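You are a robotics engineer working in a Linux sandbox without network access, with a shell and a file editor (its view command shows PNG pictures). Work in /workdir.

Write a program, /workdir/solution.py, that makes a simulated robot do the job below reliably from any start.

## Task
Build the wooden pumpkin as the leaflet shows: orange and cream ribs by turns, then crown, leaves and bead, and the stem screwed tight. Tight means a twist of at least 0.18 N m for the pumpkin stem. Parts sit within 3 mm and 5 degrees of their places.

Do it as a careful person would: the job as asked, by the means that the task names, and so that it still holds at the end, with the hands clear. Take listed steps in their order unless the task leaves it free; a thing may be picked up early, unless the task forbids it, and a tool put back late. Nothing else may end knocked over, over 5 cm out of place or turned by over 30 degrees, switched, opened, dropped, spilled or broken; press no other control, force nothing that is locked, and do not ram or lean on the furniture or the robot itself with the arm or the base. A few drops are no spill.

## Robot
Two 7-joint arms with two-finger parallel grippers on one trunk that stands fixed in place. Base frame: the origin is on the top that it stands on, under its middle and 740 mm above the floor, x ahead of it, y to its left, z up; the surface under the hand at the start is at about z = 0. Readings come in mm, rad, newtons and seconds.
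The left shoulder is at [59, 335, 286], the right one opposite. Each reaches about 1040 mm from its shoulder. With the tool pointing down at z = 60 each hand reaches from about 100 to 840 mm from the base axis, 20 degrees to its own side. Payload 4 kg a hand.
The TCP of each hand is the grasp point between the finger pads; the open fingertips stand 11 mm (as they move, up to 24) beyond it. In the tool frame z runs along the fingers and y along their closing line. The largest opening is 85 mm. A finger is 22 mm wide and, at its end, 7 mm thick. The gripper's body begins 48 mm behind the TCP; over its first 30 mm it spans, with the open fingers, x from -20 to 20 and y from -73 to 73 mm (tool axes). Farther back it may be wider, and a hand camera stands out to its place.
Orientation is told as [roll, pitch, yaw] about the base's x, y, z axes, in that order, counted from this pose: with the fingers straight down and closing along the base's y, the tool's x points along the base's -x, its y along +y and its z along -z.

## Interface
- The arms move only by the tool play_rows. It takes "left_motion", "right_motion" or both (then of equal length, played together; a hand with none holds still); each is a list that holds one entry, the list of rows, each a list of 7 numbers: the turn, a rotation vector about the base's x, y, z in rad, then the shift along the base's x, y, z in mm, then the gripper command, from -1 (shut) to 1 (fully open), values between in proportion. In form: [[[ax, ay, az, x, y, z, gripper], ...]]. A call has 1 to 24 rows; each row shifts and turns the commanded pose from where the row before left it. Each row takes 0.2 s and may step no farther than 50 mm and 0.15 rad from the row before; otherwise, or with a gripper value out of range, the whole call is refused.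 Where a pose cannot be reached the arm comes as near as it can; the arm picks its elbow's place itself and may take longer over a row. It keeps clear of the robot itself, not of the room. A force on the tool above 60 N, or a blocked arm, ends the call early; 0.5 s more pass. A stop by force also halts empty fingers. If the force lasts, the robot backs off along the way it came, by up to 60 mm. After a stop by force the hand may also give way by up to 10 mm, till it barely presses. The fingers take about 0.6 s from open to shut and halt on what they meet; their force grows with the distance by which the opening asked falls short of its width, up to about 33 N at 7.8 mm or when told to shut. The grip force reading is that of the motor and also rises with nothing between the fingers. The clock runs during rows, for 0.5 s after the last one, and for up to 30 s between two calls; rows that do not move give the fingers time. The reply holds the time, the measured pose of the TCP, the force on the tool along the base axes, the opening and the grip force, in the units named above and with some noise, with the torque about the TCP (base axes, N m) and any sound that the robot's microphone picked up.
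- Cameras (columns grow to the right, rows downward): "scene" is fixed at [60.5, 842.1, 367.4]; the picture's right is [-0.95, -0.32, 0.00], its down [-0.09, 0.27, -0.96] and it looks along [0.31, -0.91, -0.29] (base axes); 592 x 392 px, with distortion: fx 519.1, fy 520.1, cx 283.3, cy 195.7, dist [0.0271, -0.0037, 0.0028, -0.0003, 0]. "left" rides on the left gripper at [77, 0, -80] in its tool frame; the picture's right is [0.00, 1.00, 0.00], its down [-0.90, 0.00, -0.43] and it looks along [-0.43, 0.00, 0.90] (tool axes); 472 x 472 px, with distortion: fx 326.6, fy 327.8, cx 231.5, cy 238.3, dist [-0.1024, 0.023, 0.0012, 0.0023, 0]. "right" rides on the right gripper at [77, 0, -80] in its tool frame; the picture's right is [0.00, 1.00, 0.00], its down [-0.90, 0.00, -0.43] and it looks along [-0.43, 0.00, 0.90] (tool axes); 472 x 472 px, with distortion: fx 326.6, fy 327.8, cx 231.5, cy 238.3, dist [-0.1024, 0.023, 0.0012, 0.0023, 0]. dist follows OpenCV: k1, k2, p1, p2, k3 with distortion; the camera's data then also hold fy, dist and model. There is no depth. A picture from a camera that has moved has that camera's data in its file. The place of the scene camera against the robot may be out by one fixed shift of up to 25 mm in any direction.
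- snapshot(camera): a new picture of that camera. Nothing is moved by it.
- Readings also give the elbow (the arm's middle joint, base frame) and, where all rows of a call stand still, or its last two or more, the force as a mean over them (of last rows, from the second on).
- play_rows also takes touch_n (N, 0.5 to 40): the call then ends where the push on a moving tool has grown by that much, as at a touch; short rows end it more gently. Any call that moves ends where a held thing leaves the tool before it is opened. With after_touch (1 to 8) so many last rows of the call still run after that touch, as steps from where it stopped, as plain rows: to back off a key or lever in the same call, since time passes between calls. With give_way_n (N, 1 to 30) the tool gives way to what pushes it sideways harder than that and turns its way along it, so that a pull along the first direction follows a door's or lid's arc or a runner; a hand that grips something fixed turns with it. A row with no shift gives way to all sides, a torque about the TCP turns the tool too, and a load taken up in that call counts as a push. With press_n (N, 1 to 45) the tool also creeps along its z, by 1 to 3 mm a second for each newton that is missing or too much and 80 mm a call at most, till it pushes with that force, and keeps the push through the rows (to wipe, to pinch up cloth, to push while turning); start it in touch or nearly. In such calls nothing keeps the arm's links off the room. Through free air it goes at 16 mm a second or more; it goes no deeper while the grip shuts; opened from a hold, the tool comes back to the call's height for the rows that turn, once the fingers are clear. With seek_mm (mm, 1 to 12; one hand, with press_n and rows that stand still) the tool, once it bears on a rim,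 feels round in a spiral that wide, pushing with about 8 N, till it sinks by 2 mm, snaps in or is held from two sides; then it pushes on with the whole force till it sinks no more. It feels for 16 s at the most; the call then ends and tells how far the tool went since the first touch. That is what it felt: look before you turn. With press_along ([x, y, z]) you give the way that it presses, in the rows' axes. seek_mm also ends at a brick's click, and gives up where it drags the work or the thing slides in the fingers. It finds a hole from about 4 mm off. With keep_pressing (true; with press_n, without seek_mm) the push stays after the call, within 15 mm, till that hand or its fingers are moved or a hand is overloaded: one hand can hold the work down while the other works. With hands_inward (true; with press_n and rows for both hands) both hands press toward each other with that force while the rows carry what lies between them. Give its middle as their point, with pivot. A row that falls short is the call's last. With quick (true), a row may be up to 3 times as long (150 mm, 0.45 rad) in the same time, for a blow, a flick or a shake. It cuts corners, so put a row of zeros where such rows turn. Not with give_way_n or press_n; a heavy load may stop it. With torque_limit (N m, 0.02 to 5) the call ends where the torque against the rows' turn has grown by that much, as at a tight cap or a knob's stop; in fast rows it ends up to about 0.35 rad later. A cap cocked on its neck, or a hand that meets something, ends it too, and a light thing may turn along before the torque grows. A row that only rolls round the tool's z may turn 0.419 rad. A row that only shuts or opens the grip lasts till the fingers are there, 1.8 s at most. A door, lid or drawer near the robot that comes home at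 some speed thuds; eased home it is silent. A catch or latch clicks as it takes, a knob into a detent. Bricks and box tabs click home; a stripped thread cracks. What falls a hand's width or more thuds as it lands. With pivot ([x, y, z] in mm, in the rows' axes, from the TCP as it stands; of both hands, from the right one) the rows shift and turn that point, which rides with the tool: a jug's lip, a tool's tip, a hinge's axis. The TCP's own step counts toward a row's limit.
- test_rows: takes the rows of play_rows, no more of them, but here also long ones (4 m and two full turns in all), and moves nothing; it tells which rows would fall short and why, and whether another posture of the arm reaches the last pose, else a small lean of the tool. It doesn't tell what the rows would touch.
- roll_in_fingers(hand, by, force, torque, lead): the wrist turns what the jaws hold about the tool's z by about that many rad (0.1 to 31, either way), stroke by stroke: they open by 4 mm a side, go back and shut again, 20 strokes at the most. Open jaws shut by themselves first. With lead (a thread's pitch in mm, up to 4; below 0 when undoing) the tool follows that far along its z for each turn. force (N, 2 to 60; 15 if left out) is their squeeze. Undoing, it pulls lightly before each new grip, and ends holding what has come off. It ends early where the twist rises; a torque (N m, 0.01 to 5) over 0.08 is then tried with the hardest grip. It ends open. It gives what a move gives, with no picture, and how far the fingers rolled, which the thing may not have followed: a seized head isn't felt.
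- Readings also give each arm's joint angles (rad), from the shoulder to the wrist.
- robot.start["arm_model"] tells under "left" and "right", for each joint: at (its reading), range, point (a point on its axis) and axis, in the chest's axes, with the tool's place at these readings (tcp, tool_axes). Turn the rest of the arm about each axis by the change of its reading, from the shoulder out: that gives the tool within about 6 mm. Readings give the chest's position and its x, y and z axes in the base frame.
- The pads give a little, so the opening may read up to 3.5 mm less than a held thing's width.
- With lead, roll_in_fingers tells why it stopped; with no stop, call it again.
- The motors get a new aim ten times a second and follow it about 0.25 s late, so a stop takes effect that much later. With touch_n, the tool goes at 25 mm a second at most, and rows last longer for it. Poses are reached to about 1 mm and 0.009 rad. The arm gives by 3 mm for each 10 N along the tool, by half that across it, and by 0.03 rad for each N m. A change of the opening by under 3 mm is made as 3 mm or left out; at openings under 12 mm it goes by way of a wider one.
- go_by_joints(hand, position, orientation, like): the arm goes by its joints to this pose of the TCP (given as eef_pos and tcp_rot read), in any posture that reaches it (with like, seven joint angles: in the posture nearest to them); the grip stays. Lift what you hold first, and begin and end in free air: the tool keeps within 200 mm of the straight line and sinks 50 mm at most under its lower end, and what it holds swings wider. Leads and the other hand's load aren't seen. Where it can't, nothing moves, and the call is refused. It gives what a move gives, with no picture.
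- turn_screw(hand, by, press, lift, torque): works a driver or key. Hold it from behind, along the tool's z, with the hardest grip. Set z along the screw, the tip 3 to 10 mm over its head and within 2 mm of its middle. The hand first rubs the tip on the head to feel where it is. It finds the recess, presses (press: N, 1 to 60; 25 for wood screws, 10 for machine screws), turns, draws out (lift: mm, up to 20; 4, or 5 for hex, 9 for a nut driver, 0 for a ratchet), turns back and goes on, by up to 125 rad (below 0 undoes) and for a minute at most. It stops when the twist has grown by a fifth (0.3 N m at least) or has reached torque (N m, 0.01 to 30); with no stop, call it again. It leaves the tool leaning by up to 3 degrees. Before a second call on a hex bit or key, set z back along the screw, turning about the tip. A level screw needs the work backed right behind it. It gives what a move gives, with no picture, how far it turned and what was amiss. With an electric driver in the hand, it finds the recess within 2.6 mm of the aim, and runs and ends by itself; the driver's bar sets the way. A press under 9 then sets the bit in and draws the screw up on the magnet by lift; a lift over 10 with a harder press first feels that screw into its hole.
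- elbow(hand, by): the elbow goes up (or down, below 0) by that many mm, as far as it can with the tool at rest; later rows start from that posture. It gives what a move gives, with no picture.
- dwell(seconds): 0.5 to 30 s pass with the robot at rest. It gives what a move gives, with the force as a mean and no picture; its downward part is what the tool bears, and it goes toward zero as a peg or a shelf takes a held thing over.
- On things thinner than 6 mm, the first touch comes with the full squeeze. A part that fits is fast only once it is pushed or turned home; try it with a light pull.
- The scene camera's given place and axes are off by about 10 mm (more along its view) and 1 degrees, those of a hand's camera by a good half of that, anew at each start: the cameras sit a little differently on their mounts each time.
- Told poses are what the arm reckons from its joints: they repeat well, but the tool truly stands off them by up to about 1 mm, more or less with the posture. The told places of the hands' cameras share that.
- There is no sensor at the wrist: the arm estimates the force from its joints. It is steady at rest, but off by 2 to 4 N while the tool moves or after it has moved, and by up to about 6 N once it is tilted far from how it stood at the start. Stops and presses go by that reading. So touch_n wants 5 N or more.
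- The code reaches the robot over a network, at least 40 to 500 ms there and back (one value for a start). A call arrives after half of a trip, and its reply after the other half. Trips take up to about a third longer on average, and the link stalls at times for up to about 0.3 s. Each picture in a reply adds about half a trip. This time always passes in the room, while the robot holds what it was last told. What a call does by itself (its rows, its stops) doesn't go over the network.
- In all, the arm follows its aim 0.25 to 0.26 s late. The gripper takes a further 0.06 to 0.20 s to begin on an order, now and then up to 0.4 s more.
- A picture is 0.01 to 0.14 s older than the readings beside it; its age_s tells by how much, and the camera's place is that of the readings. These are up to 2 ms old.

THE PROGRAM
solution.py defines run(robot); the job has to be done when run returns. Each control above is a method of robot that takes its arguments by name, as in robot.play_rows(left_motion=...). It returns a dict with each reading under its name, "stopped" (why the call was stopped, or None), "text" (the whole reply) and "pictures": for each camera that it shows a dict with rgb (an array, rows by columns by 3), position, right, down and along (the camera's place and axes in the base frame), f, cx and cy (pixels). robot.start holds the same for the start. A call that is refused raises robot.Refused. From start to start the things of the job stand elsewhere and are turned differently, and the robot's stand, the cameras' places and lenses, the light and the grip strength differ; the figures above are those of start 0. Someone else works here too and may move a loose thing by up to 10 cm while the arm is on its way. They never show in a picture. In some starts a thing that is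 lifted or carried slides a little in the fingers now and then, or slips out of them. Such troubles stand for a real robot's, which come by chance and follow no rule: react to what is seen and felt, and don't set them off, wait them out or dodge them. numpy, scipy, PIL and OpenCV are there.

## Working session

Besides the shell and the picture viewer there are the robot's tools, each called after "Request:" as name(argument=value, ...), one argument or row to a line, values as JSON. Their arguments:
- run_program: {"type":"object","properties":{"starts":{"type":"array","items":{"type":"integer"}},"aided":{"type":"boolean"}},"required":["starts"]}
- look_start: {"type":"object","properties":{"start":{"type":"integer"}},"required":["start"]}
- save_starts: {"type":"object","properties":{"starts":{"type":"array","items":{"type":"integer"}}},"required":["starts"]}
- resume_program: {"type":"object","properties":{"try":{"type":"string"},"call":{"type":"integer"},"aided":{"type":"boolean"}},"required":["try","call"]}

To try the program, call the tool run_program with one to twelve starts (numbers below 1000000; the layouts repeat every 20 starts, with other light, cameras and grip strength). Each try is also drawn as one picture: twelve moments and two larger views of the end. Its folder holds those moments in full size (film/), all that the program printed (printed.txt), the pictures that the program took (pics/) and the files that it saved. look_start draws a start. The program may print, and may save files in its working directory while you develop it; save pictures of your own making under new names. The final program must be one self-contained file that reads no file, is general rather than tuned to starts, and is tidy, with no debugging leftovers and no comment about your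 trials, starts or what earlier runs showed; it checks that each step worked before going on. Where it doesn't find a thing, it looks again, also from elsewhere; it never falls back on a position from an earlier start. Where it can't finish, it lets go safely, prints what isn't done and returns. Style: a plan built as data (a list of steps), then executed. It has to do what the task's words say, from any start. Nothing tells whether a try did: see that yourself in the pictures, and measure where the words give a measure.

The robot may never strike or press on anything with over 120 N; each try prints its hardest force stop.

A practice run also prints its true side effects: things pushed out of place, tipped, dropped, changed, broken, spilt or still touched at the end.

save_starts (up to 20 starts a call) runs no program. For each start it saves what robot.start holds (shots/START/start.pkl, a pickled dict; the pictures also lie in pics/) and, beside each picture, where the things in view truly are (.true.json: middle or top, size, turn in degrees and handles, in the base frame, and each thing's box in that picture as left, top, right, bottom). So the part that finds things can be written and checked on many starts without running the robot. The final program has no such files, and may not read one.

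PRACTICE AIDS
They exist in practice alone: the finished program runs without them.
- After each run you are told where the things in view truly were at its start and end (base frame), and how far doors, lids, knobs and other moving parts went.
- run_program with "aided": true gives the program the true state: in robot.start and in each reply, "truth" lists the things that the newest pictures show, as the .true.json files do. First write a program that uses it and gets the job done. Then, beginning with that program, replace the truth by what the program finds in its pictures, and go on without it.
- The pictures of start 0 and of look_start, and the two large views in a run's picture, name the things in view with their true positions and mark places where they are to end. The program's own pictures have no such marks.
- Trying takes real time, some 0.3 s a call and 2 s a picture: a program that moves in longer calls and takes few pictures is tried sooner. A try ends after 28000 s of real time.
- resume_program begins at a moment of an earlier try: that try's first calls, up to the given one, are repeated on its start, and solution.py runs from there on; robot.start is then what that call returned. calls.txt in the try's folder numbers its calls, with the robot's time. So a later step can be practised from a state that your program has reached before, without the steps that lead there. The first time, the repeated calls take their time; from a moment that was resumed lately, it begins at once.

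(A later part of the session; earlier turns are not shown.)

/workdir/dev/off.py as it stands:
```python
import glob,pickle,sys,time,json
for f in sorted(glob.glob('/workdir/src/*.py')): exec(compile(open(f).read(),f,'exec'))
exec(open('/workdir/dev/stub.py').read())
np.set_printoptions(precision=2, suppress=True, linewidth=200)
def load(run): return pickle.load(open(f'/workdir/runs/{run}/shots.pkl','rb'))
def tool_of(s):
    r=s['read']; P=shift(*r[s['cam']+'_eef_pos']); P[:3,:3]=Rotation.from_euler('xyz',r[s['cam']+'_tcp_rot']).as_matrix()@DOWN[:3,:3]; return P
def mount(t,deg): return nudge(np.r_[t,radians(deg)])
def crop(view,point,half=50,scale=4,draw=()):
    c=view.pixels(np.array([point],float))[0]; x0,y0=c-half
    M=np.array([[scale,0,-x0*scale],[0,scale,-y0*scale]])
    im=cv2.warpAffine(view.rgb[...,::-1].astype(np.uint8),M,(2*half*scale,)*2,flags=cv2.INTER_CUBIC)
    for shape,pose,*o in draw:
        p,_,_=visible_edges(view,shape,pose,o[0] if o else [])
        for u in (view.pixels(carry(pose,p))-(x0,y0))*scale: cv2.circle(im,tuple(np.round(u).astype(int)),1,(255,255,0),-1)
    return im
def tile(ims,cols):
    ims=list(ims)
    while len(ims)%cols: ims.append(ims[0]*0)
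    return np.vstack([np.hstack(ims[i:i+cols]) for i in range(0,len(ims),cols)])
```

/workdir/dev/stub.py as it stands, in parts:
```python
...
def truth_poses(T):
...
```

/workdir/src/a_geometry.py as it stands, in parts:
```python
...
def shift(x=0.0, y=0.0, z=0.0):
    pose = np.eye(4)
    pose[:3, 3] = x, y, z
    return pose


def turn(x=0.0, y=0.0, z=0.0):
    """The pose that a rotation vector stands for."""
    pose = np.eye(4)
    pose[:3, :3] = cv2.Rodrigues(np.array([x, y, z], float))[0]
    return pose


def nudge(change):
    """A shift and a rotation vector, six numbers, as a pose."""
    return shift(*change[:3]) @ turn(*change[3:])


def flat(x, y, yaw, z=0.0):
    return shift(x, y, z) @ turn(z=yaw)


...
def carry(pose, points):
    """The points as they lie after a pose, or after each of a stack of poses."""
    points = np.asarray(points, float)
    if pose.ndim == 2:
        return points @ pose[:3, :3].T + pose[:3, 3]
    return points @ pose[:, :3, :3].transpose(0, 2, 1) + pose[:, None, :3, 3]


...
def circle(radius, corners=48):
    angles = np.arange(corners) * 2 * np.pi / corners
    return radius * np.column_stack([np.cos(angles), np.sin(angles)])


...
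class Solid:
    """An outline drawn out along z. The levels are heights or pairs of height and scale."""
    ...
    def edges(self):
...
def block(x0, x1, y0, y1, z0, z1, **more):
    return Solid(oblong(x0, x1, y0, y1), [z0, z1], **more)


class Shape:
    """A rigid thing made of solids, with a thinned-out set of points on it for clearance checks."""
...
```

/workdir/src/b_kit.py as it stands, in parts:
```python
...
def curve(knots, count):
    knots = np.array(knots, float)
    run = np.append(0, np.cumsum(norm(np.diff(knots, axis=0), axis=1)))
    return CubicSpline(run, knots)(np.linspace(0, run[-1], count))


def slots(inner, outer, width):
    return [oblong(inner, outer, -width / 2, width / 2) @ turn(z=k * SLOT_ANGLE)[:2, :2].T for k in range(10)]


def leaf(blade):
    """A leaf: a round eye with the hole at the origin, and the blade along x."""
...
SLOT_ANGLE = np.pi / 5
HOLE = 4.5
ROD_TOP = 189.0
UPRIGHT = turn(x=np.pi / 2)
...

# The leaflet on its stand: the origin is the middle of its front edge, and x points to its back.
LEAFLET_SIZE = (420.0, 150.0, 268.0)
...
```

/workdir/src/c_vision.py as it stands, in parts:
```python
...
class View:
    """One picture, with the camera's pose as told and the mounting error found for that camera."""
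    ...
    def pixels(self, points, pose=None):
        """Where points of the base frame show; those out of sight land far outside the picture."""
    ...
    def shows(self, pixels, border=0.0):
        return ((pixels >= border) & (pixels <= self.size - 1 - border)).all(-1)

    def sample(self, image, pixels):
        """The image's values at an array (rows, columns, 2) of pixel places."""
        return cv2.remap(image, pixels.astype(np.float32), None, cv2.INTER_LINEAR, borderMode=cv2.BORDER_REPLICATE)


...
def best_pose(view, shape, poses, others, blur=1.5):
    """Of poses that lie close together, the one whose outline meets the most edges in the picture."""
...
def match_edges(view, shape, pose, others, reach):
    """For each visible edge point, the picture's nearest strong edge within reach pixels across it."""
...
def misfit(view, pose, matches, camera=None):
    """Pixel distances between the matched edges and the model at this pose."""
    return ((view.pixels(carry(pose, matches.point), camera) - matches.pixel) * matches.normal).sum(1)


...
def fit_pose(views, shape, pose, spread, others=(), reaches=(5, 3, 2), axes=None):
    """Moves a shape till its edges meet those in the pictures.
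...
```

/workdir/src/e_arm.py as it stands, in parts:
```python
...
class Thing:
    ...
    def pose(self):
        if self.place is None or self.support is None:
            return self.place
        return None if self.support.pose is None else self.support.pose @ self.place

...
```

```bash
cd /workdir
cat dev/m7.py dev/m8.py | cut -c1-330; python - <<'E'
import pickle
for r in ('004','005','006','007'):
    print(r,[(s['name'],s['cam'][0]) for s in pickle.load(open(f'/workdir/runs/{r}_start0/shots.pkl','rb'))])
E
```

```text
exec(open('/workdir/dev/m6.py').read().split("q=np.load")[0])
g=np.array([23,121.7,44.3,59.05,6.5,19.3,32.3,6.8,70,37,69.3,10,12.]); B=base(g)
def rectv(v,T,ra,rb,res):
    A,Bb=np.meshgrid(np.arange(ra[0],ra[1],res),np.arange(rb[1],rb[0],-res))
    uv=v.pixels(carry(T,np.stack([A,Bb,0*A],-1))).astype(np.float32)
    return grid(cv2.remap(np.clip(v.rgb[...,::-1]*1.3,0,255).astype(np.uint8),uv[...,0],uv[...,1],cv2.INTER_CUBIC),ra,rb,res)
ims=[]
for n in ['s0','s1']:
    v=View(S6[n]['pic']); P0=flat(250.9,-17.9,D(150.3-72))
    c=np.array([shift(x,y,z)@P0 for x in range(-6,7,1) for y in range(-6,7,1) for z in range(-6,7,1)])
    f=fit_pose([v],B,best_pose(v,B,c,[]),[5,5,5,.02,.02,.02],reaches=(4,3,2,2)); print(f.share,f.pose[:3,3],Rotation.from_matrix(f.pose[:3,:3]).as_euler('xyz',degrees=True))
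    side=np.sign(carry(inv(f.pose),v.pose[:3,3])[1])
    im=rectv(v,f.pose@shift(y=3*side)@turn(x=np.pi/2),(-20,105),(-5,195),.2)
    for z,r in [(0,69.3),(10,70),(184,4),(109.7,37)]:
        uv=v.pixels(carry(f.pose,np.c_[circle(r,60),np.full(60,z)]))
    ims.append(im)
    o=cv2.resize(v.rgb[...,::-1].clip(0,255).astype(np.uint8),None,fx=3,fy=3,interpolation=cv2.INTER_CUBIC)
    for z,r in [(0,69.3),(10,70),(184,4),(109.7,37),(60,11)]:
        for u in v.pixels(carry(f.pose,np.c_[circle(r,60),np.full(60,z)])): cv2.circle(o,tuple(np.round(u*3+1).astype(int)),1,(0,255,0),-1)
ims.append(o[130:1130,400:1020])
cv2.imwrite('pics/a.png',np.hstack([i[:1000] for i in ims]))
exec(open('/workdir/dev/m7.py').read().split("ims=[]")[0])
from scipy.interpolate import CubicSpline
g=np.array([24,123,44.3,59.0,6.5,19.3,32.3,6.8,70,37,70,10,12.]); B=base(g)
def spl(P,n):
    t=np.r_[0,np.cumsum(norm(np.diff(P,axis=0),axis=1))]; return CubicSpline(t,P)(np.linspace(0,t[-1],n))
f2=lambda L:np.array([((a+58.2)*.99+17,(z-284)*.99+24) for a,z in L])
outer=f2([(-14,284),(0,293.5),(13,307.5),(22,325),(26.1,348),(23,371),(12,392),(-4,404),(-20,408),(-30,405),(-37.3,398.8)])
inner=f2([(-26,384),(-16,383.3),(-6,377.5),(1.5,366),(5.2,348),(2,328),(-7,313),(-20,303.3),(-34.2,300.2)])
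def rib(o,i):
    return np.vstack([[(40.8,24),(44.7,24),(44.7,16.5),(46,15),(57.3,15),(58.6,16.5),(58.6,24)],spl(o,50),[(17,137.5),(17,123),(19.7,123),(19.7,117),(21,115),(30.6,115),(31.9,117),(31.9,123)],spl(i,40)])
mk=lambda o,i:Shape(Solid(rib(o,i),[-3,3],frame=turn(x=np.pi/2)))
VS=[]
for n in ['s0','s1']:
    v=View(S6[n]['pic']); P0=flat(250.9,-17.9,D(150.3-72))
    c=np.array([shift(x,y,z)@P0 for x in range(-6,7,1) for y in range(-6,7,1) for z in range(-6,7,1)])
    f=fit_pose([v],B,best_pose(v,B,c,[]),[5,5,5,.02,.02,.02],reaches=(4,3,2,2)); VS.append([v,f.pose,[(B,f.pose)],False])
    print(f.share)
for n in ['side0','side1','side2','side3']:
    v=View(S[n]['pic']); P0=shift(499,73,260)@turn(z=-np.pi/2)
    c=np.array([shift(x,y,z)@P0 for x in range(-8,9,2) for y in range(-8,9,1) for z in range(-8,9,1)])
    fing=[(Shape(block(-12,12,-14,14,0,100)),shift(499,1,376)@turn(z=np.pi/2))]
    VS.append([v,best_pose(v,mk(outer,inner),c,fing),fing,True])
for it in range(6):
    Rb=mk(outer,inner); PP=[];EE=[]
    for e in VS:
        v,P,o,free=e
        if free: e[1]=P=fit_pose([v],Rb,P,[3,3,3,.01,.01,.01],o).pose
        m=match_edges(v,Rb,P,o,3); r=misfit(v,P,m)
        gx=misfit(v,P@shift(x=1),m)-r; gz=misfit(v,P@shift(z=1),m)-r
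        d=-r[:,None]*np.c_[gx,gz]/(gx**2+gz**2)[:,None]
        PP.append(m.point[:,[0,2]]); EE.append(d)
        if it==5:
            out=[]
            for name,c,rad,k in [('innerend',(17,130),4,0),('ut_in',(19.7,120),1.5,0),('ut_out',(31.9,120),1.5,0),('ut_bot',(26,115),3,1),('armtop',(27,137.5),6,1),('armbot',(42,123),4,1),('lt_in',(44.7,20),2,0),('lt_out',(58.6,20),2,0),('lt_bot',(52,15),4,1),('lowend',(40.8,32),4,0),('belly',(100,86),6,0)]:
                s=norm(PP[-1]-c,axis=1)<rad
                out.append(f'{name} {np.median(d[s,k]):.2f}' if s.any() else '')
            print(np.median(np.abs(r)).round(2),*out)
    PP=np.vstack(PP);EE=np.vstack(EE)
    for C in (outer,inner):
        for k in range(1,len(C)-1):
            s=norm(PP-C[k],axis=1)<5
            if s.sum()>3: C[k]+=np.median(EE[s],0)*.8
print(outer.round(1).tolist(),inner.round(1).tolist())
004 [('leaf0', 'l'), ('leaf1', 'l'), ('leaf2', 'l'), ('leaf3', 'l'), ('rack0', 'l'), ('rack1', 'l'), ('rack2', 'l'), ('part0', 'l'), ('part1', 'l'), ('part2', 'r'), ('part3', 'r'), ('part4', 'r'), ('part5', 'r'), ('part6', 'r'), ('part7', 'r')]
005 [('b0', 'l'), ('b1', 'l'), ('b2', 'l'), ('b3', 'l'), ('b4', 'l'), ('b5', 'l'), ('b6', 'l'), ('b7', 'l'), ('b8', 'l'), ('b9', 'l'), ('pre0', 'l'), ('pre1', 'l'), ('pre2', 'l'), ('held0', 'l'), ('held0s', 's'), ('held1', 'l'), ('side0', 'r'), ('side1', 'r'), ('side2', 'r'), ('side3', 'r')]
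006 [('hover', 'l'), ('hover2', 'l'), ('in', 'l'), ('out', 'l'), ('s0', 'r'), ('s1', 'r')]
007 [('g0', 'r'), ('g1', 'r'), ('g2', 'r'), ('g3', 'r'), ('shut', 'l')]
```

```bash
cd /workdir; python - <<'E'
p='src/b_kit.py'; s=open(p).read()
i=s.index('ROD_TOP = 189.0'); j=s.index('# The leaflet on its stand')
s=s[:i]+'''ROD_TOP = 184.0
UPRIGHT = turn(x=np.pi / 2)
BASE = Shape(Solid(circle(70, 120), [0, 8]), Solid(circle(68.4, 120), [8, 24], slots(43.0, 57.6, 6.4)),
             Solid(circle(11, 24), [24, 108]),
             Solid(circle(36.1, 60), [108, 120], slots(18.8, 31.5, 6.6)),
             Solid(circle(4, 16), [120, ROD_TOP]))

# A rib's frame is that of the base when the rib sits in the slots on the x axis.
OUTER=np.array([(60.8, 24), (74.7, 33.3), (87.4, 47.3), (96.2, 64.6), (100.6, 87.4), (97.7, 110.2), (87, 131.3),
           (71.3, 144), (54.8, 146.7), (44.7, 144.2), (37.7, 137.5)])*.973+[0,.6]
INNER=np.array([(48.9, 123), (59.1, 123.4), (69.4, 117.2), (76.8, 105.4), (80.4, 87.4), (77, 67.4), (68, 52.4),
           (55.1, 42.4), (41, 40)])*.973+[0,.4]
RIB_OUTLINE = np.vstack([
    [(40, 24), (43.3, 24), (43.3, 16.5), (44.6, 15), (56, 15), (57.3, 16.5), (57.3, 24)],
    curve(OUTER, 50),
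    [(16.5, 134), (16.5, 120), (19.1, 120), (19.1, 114.5), (20.4, 113), (29.8, 113), (31.1, 114.5), (31.1, 120)],
    curve(INNER, 40)])
RIB = Shape(Solid(RIB_OUTLINE, [-3, 3], frame=UPRIGHT), spacing=6)
RIB_TABS = np.array([[25.1, 0, 113], [50.3, 0, 15]])

RACK_SEATS = [shift(0, 42 * k, -10) for k in range(-2, 3)]
RACK = Shape(block(3.5, 74, -105, 105, 0, 14), block(3.5, 15, -105, 105, 14, 98),
             block(3.5, 36, -105, 105, 98, 110), block(29, 51, -127, 127, 0, 4))
FULL_RACK = Shape(*RACK.solids[:3], *(Solid(RIB_OUTLINE, [-3, 3], frame=seat @ UPRIGHT) for seat in RACK_SEATS))

CROWN = Shape(Solid(circle(33, 72), [0, 12], [circle(HOLE, 16)]), spacing=5)
LARGE_LEAF = leaf(np.array([(8.3,11.3),(15,15.8),(22,19.2),(30,20.8),(40,19.3),(50,14.7),(60,8),(69.5,0)])*.947)
SMALL_LEAF = leaf(np.array([(8.7,11),(15,14.3),(24,16),(34,13.6),(44,7.5),(53,0)])*.947)
BEAD = Shape(Solid(circle(14, 36), [0, 14], [circle(HOLE, 16)]), spacing=5)
STEM = Shape(Solid(circle(16, 6), [(0, 1), (25, 0.75), (42.5, 0.78), (45, 0.64)]), spacing=5)

'''+s[j:]
s=s.replace("HOLE = 4.5","HOLE = 4.3")
open(p,'w').write(s)
E
cat >> dev/off.py <<'E'
M0={'left':mount([1.38,2.16,8.42],[-.22,.47,-.01]),'right':mount([-3.48,.47,6.52],[.42,-.06,-.37])}
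def named(run): return {s['name']:View(s['pic'],M0.get(s['cam'],np.eye(4))) for s in load(run)}
def ortho(v,P,xr,yr,z,res,gain=1.5,step=10,outline=None):
    X,Y=np.meshgrid(np.arange(*xr,res),np.arange(yr[1],yr[0],-res)); im=v.sample(v.rgb,v.pixels(carry(P,np.stack([X,Y,0*X+z],-1))))
    im=np.ascontiguousarray(np.clip(im[...,::-1]*gain,0,255).astype(np.uint8))
    for a in range(int(np.ceil(xr[0]/step))*step,int(xr[1]),step):
        x=int(round((a-xr[0])/res)); im[:,x]=im[:,x]*.75+50; cv2.putText(im,str(a),(x+1,10),0,.35,(255,255,255))
    for b in range(int(np.floor(yr[0]/step))*step+step,int(yr[1]),step):
        y=int(round((yr[1]-b)/res)); im[y]=im[y]*.75+50; cv2.putText(im,str(b),(1,y-1),0,.35,(255,255,255))
    if outline is not None: cv2.polylines(im,[np.round(np.c_[outline[:,0]-xr[0],yr[1]-outline[:,1]]/res).astype(np.int32)],True,(255,255,0),1)
    return im
E
cat > dev/m16.py <<'E'
exec(open('dev/off.py').read())
V=named('006_start0'); V5=named('005_start0'); ims=[]
for n in ('s0','s1'):
    v=V[n]; P0=flat(250.9,-17.7,radians(150.3-72))
    f=fit_pose([v],BASE,P0,[2,2,2,.005,.005,.01],[(RIB,P0)],reaches=(5,3,2)); print(f.share,f.pose[:3,3])
    side=np.sign(carry(inv(f.pose),v.pose[:3,3])[1])
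    ims.append(ortho(v,f.pose@shift(y=3*side)@UPRIGHT,(-10,105),(-5,190),0,.22,1.3,outline=RIB_OUTLINE))
for n in ('side1',):
    v=V5[n]; P0=shift(499,73,260)@turn(z=-np.pi/2)
    c=np.array([shift(x,y,z)@P0 for x in range(-4,5,2) for y in range(-8,9,1) for z in range(-8,9,1)])
    fing=[(Shape(block(-12,12,-14,14,0,100)),shift(499,1,376)@turn(z=np.pi/2))]
    f=fit_pose([v],RIB,best_pose(v,RIB,c,fing),[1,3,3,.02,.003,.003],fing); print(f.share,f.pose[:3,3])
    side=np.sign(carry(inv(f.pose),v.pose[:3,3])[1])
    ims.append(ortho(v,f.pose@shift(y=3*side)@UPRIGHT,(-10,105),(-5,190),0,.22,1.3,outline=RIB_OUTLINE))
cv2.imwrite('/tmp/a.png',np.hstack(ims))
E
python dev/m16.py
```

```text
0.9207920792079208 [250.85 -17.48   0.07]
0.8615160349854227 [251.37 -17.56   0.14]
0.9555555555555556 [498.37  69.47 260.97]
```

View /tmp/a.png

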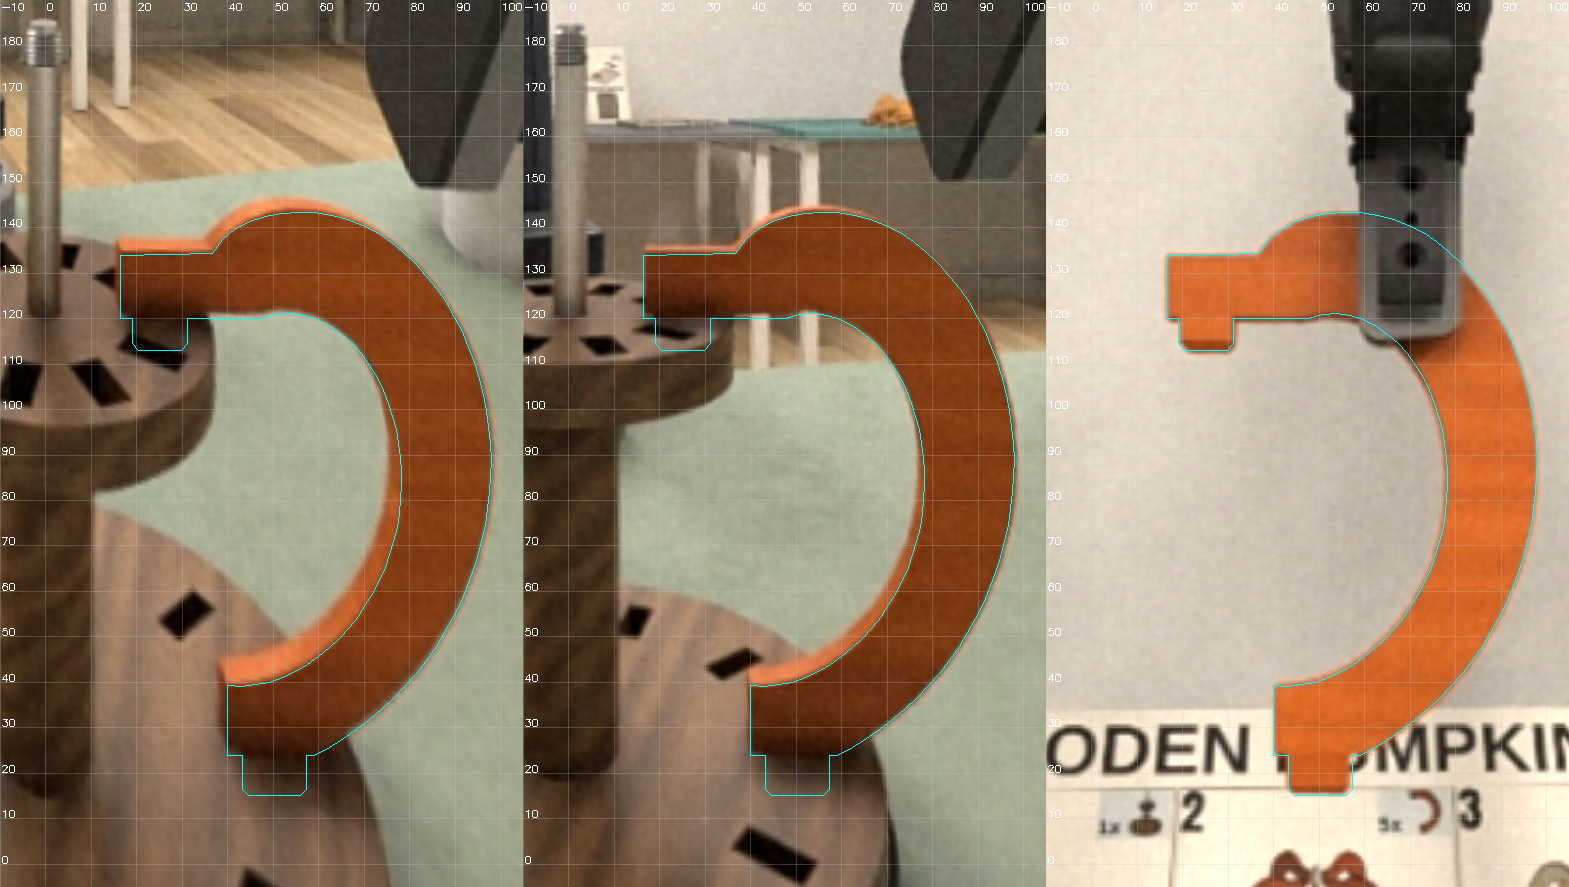

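```bash
cd /workdir; cat > dev/m17.py <<'E'
exec(open('dev/off.py').read())
V=named('006_start0'); V5=named('005_start0'); V4=named('004_start0')
def rib(o,i): return np.vstack([[(40, 24), (43.3, 24), (43.3, 16.5), (44.6, 15), (56, 15), (57.3, 16.5), (57.3, 24)],curve(o,50),[(16.5, 134), (16.5, 120), (19.1, 120), (19.1, 114.5), (20.4, 113), (29.8, 113), (31.1, 114.5), (31.1, 120)],curve(i,40)])
mk=lambda o,i:Shape(Solid(rib(o,i),[-3,3],frame=UPRIGHT))
VS=[]
for n in ('s0','s1'):
    P0=flat(250.9,-17.7,radians(150.3-72)); f=fit_pose([V[n]],BASE,P0,[2,2,2,.005,.005,.01],[(RIB,P0)]); VS.append([V[n],f.pose,[(BASE,f.pose)],False])
fing=[(Shape(block(-12,12,-14,14,0,100)),shift(499,1,376)@turn(z=np.pi/2))]
for n in ['side0','side1','side2','side3']: VS.append([V5[n],shift(498.4,69.5,261)@turn(z=-np.pi/2),fing,True])
outer,inner=OUTER.copy(),INNER.copy()
for it in range(5):
    Rb=mk(outer,inner); PP=[];EE=[]
    for e in VS:
        v,P,o,free=e
        if free: e[1]=P=fit_pose([v],Rb,P,[2,2,2,.01,.01,.01],o).pose
        m=match_edges(v,Rb,P,o,3); r=misfit(v,P,m)
        gx=misfit(v,P@shift(x=1),m)-r; gz=misfit(v,P@shift(z=1),m)-r
        d=-r[:,None]*np.c_[gx,gz]/(gx**2+gz**2)[:,None]
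        PP.append(m.point[:,[0,2]]); EE.append(d)
        if it==4:
            out=[]
            for name,c,rad,k in [('innerend',(16.5,127),4,0),('ut_in',(19.1,117),1.5,0),('ut_out',(31.1,117),1.5,0),('ut_bot',(25,113),3,1),('armtop',(27,134),6,1),('armbot',(41,120),4,1),('lt_in',(43.3,20),2,0),('lt_out',(57.3,20),2,0),('lt_bot',(50,15),4,1),('lowend',(40,32),4,0),('belly',(98,86),6,0)]:
                s=norm(PP[-1]-c,axis=1)<rad
                out.append(f'{name} {np.median(d[s,k]):.2f}' if s.any() else '')
            print(np.median(np.abs(r)).round(2),*out)
    PP=np.vstack(PP);EE=np.vstack(EE)
    for C in (outer,inner):
        for k in range(1,len(C)-1):
            s=norm(PP-C[k],axis=1)<5
            if s.sum()>3: C[k]+=np.median(EE[s],0)*.8
print(outer.round(1).tolist(),inner.round(1).tolist())
ims=[]
for n,P in [('rack0',flat(300,282,-np.pi/2)@shift(-57.5)),('rack1',None),('rack2',None)]:
    v=V4[n]; P=flat(300,282,-np.pi/2)@shift(-57.5)
    ribs=Shape(*FULL_RACK.solids[3:]); f=fit_pose([v],ribs,P,[2,2,2,0,0,.01],[(RACK,P)]); print(n,f.share,f.pose[:3,3])
    ims.append(crop(v,carry(P,(50,0,70)),190,2,[(FULL_RACK,f.pose)]))
cv2.imwrite('/tmp/a.png',np.hstack(ims[:2]))
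S={s['n']:s for s in load('011_start0')}; W={n:View(s['pic'],M0[s['cam']]) for n,s in S.items() if s['cam']!='scene'}
for name,ns,sh in [('crown',(67,70),CROWN),('large leaf',(74,77),LARGE_LEAF),('small leaf',(80,82),SMALL_LEAF),('bead',(86,89),BEAD),('stem',(92,95),STEM)]:
    P=truth_poses(S[ns[0]]['truth'])[name]
    for n in ns:
        f=fit_pose([W[n]],sh,P,[3,3,0,0,0,.1]); m=match_edges(W[n],sh,f.pose,[],2); r=misfit(W[n],f.pose,m)
        print(name,round(f.share,2),(f.pose-P)[:2,3],'out',np.median(r[~m.rim]).round(2),'rim',np.median(r[m.rim]).round(2) if m.rim.any() else '', 'abs',np.median(abs(r)).round(2))
E
python dev/m17.py
```

```text
0.3 innerend -0.07    armtop 0.59 armbot 0.97    lowend 0.17 belly 0.25
0.42 innerend 0.37    armtop -0.55 armbot 0.93    lowend 0.24 belly 0.44
0.28 innerend -0.13 ut_in 0.15 ut_out -0.06 ut_bot 0.58 armtop -0.31 armbot 0.32 lt_in -0.34 lt_out -0.14 lt_bot 0.26 lowend 0.28 belly 0.08
0.17 innerend -0.06 ut_in 0.33 ut_out -0.21 ut_bot 0.37 armtop -0.16 armbot 0.24 lt_in -0.34 lt_out -0.24 lt_bot 0.51 lowend 0.13 belly -0.05
0.2 innerend -0.17 ut_in 0.12 ut_out 0.03 ut_bot 0.55 armtop -0.24 armbot 0.32 lt_in -0.44 lt_out -0.35 lt_bot 0.45 lowend 0.02 belly -0.02
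0.24 innerend -0.13 ut_in 0.13 ut_out -0.19 ut_bot 0.49 armtop -0.22  lt_in -0.47 lt_out -0.28 lt_bot 0.23 lowend 0.12 belly -0.09
[[59.2, 24.0], [72.8, 32.9], [85.2, 46.5], [93.8, 63.4], [98.1, 85.6], [95.1, 107.8], [84.5, 128.2], [69.4, 140.8], [53.3, 143.3], [43.5, 140.8], [36.7, 134.4]] [[47.6, 120.1], [57.6, 121.0], [67.6, 114.5], [75.0, 103.1], [78.4, 85.4], [75.1, 65.9], [66.3, 51.3], [53.6, 41.7], [39.9, 39.3]]
rack0 0.9347442680776014 [301.28 339.89   0.79]
rack1 0.9380530973451328 [301.55 340.06   0.7 ]
rack2 0.9452296819787986 [301.43 340.15   0.8 ]
crown 1.0 [-0.08 -0.57] out -0.54 rim 0.07 abs 0.5
crown 0.97 [0.47 0.37] out -0.53 rim 0.25 abs 0.5
large leaf 0.68 [ 1.04 -0.02] out 0.17 rim 0.21 abs 0.51
large leaf 0.72 [ 0.91 -0.07] out -0.01 rim -0.01 abs 0.41
small leaf 0.86 [1.45 0.23] out -0.11 rim -0.13 abs 0.22
small leaf 0.93 [ 0.82 -0.08] out 0.22 rim 0.1 abs 0.39
bead 0.75 [ 0.87 -1.34] out 0.63 rim -0.11 abs 0.41
bead 0.46 [-0.35  0.68] out 1.11 rim -0.04 abs 0.71
stem 1.0 [1.   0.97] out -0.23 rim  abs 0.23
stem 0.95 [0.6  0.21] out -0.17 rim  abs 0.2
```

View /tmp/a.png

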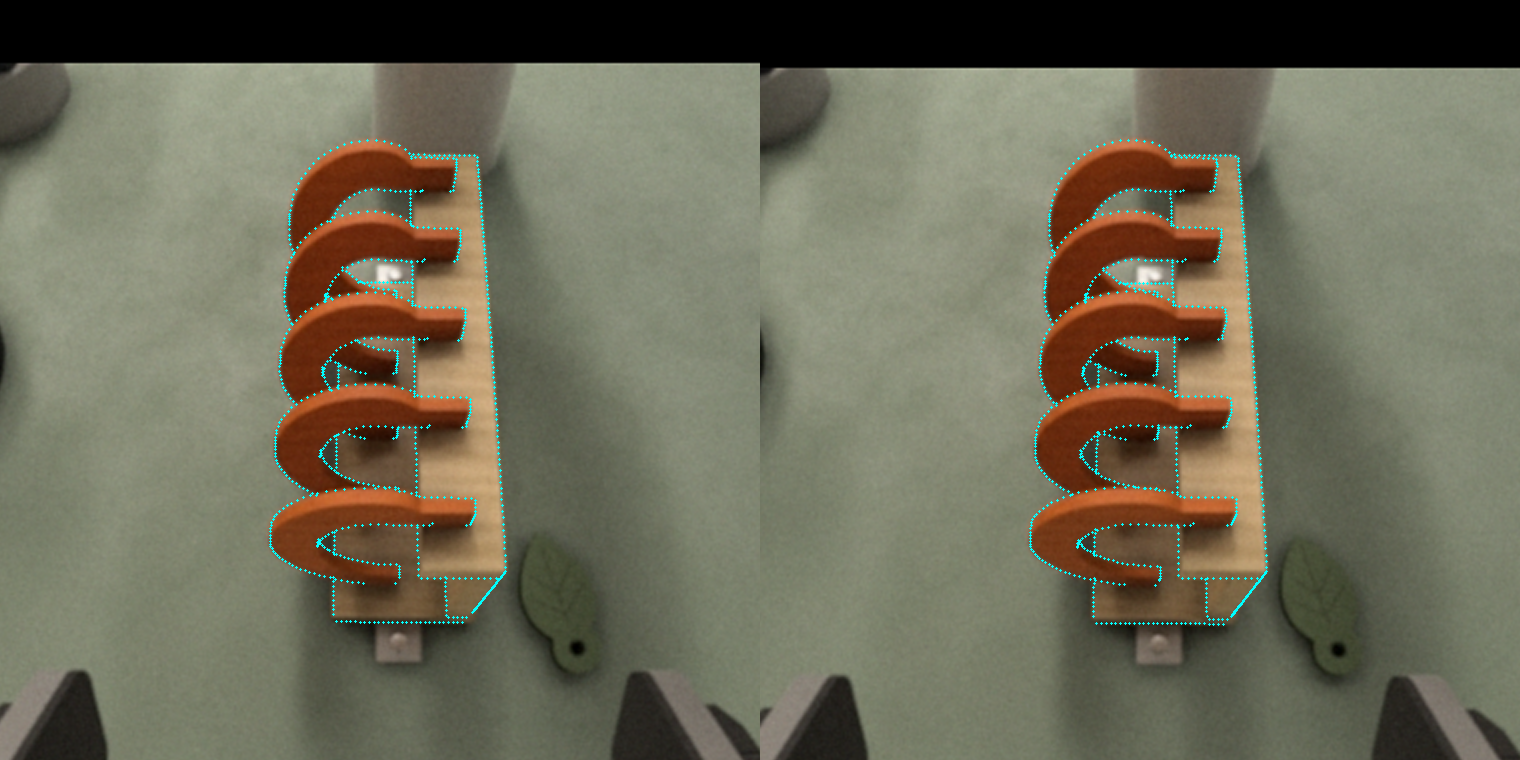

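```bash
cd /workdir; cat > dev/m18.py <<'E'
exec(open('dev/off.py').read())
cal=pickle.load(open('dev/cal011.pkl','rb'))
def views(run,k,ns):
    S={s['n']:s for s in load(run)}
    return [(View(S[n]['pic'],nudge(cal[k+(S[n]['cam']=='right')][1])),truth_poses(S[n]['truth'])) for n in ns]
def refine(make,x0,VP,spread=[3,3,0,0,0,.1],its=4,prior=2.,eps=.05):
    x=np.array(x0,float); VP=[list(e) for e in VP]
    for it in range(its):
        sh=make(x); J=[];R=[]; n=len(VP)
        shs=[make(x+eps*np.eye(len(x))[k]) for k in range(len(x))]
        from scipy.spatial import cKDTree
        for i,e in enumerate(VP):
            v=e[0]; e[1]=P=fit_pose([v],sh,e[1],spread).pose; m=match_edges(v,sh,P,[],2.5); r=misfit(v,P,m)
            cols=[]
            for s2 in shs:
                _,idx=cKDTree(s2.edges.point).query(m.point); d=s2.edges.point[idx]-m.point; a=s2.edges.along[idx]; d-=(d*a).sum(1)[:,None]*a; d[norm(d,axis=1)>4*eps]=0
                cols.append((misfit(v,P,m._replace(point=m.point+d))-r)/eps)
            pc=np.zeros((len(r),3*n))
            for k,dd in enumerate([shift(.1),shift(0,.1),turn(z=.002)]): pc[:,3*i+k]=(misfit(v,P@dd,m)-r)/.1
            w=m.weight/np.sqrt(1+(r/.7)**2); J.append(w[:,None]*np.c_[np.array(cols).T,pc]); R.append(w*r)
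        J=np.vstack(J);R=np.concatenate(R); d=-np.linalg.solve(J.T@J+np.eye(J.shape[1])/prior**2,J.T@R); x+=d[:len(x)]
    print(np.round(x,2).tolist(),'res',np.median(abs(R)).round(3),[e[1][:2,3] for e in VP]); return x
if __name__=='__main__':
    vp=lambda name,*L:[(v,T[name]) for a in L for v,T in views(*a)]
    print('crown'); refine(lambda x:Shape(Solid(circle(x[0],72),[0,x[1]],[circle(x[2],24)])),[33,12,4.3],vp('crown',('011_start0',0,(67,70)),('011_start17',4,(65,67)),('011_start19',2,(64,))))
    print('bead'); refine(lambda x:Shape(Solid(circle(x[0],36),[(0,x[1]/x[0]),(x[3]/2,1),(x[3],x[2]/x[0])],[circle(x[4],24)])),[13.8,13,13,14,4.3],vp('bead',('011_start0',0,(86,89))))
    for name,K,L in [('large leaf',np.array([(8.3,11.3),(15,15.8),(22,19.2),(30,20.8),(40,19.3),(50,14.7),(60,8),(69.5,0)])*.947,[('011_start0',0,(74,77)),('011_start17',4,(70,74))]),('small leaf',np.array([(8.7,11),(15,14.3),(24,16),(34,13.6),(44,7.5),(53,0)])*.947,[('011_start0',0,(80,82))])]:
        print(name,K[:,0]); mk=lambda x:leaf(np.c_[np.r_[x[0],K[1:-1,0],x[1]],np.r_[x[2:],0]])
        refine(mk,np.r_[K[0,0],K[-1,0],K[:-1,1]],vp(name,*L))
    print('stem'); refine(lambda x:Shape(Solid(circle(x[0],6),[(0,1),(x[1],x[2]/x[0]),(x[3],x[4]/x[0]),(x[5],x[6]/x[0])])),[16,25,12,42.5,12.5,45,10.2],vp('stem',('011_start0',0,(92,95))))
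    V4=named('004_start0'); P=flat(301.4,340,-np.pi/2)
    print('rack'); refine(lambda x:Shape(block(x[0],x[1],-x[2],x[2],0,14),block(x[0],x[3],-x[2],x[2],14,x[4]),block(x[0],x[5],-x[2],x[2],x[4],110),*FULL_RACK.solids[3:]),[3.5,74,105,15,98,36],[(V4['rack0'],P)]+[(v,P) for v,T in views('011_start0',0,[s['n'] for s in load('011_start0')[3:8]]) if v.shows(v.pixels(P[:3,3][None]))[0]],[2,2,0,0,0,.01])
E
python dev/m18.py
```

```text
crown
[33.3, 11.97, 4.28] res 0.06 [array([520.92, 294.4 ]), array([521.5, 295.5]), array([376.31, 593.99]), array([376.09, 594.08]), array([ -84.07, -206.59])]
bead
[14.04, 12.86, 12.52, 13.99, 4.23] res 0.117 [array([ 262.8 , -277.34]), array([ 261.49, -275.11])]
large leaf [ 7.86 14.21 20.83 28.41 37.88 47.35 56.82 65.82]
[7.71, 66.6, 10.47, 15.59, 18.74, 20.02, 18.9, 15.05, 9.16] res 0.062 [array([420.58, 394.25]), array([420.52, 394.31]), array([672.22, 616.52]), array([672.13, 616.61])]
small leaf [ 8.24 14.21 22.73 32.2  41.67 50.19]
[8.38, 50.46, 10.08, 13.44, 15.13, 13.11, 8.02] res 0.128 [array([ 340.08, -382.23]), array([ 339.25, -382.43])]
stem
[16.16, 24.47, 12.13, 42.19, 12.54, 45.22, 10.48] res 0.06 [array([ 420.14, -487.98]), array([ 419.7 , -488.63])]
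rack
[3.31, 74.57, 105.51, 14.77, 96.82, 34.41] res 0.146 [array([300.86, 339.81]), array([300.42, 340.47]), array([300.7 , 340.09]), array([300.88, 340.23]), array([301.27, 340.52])]
```

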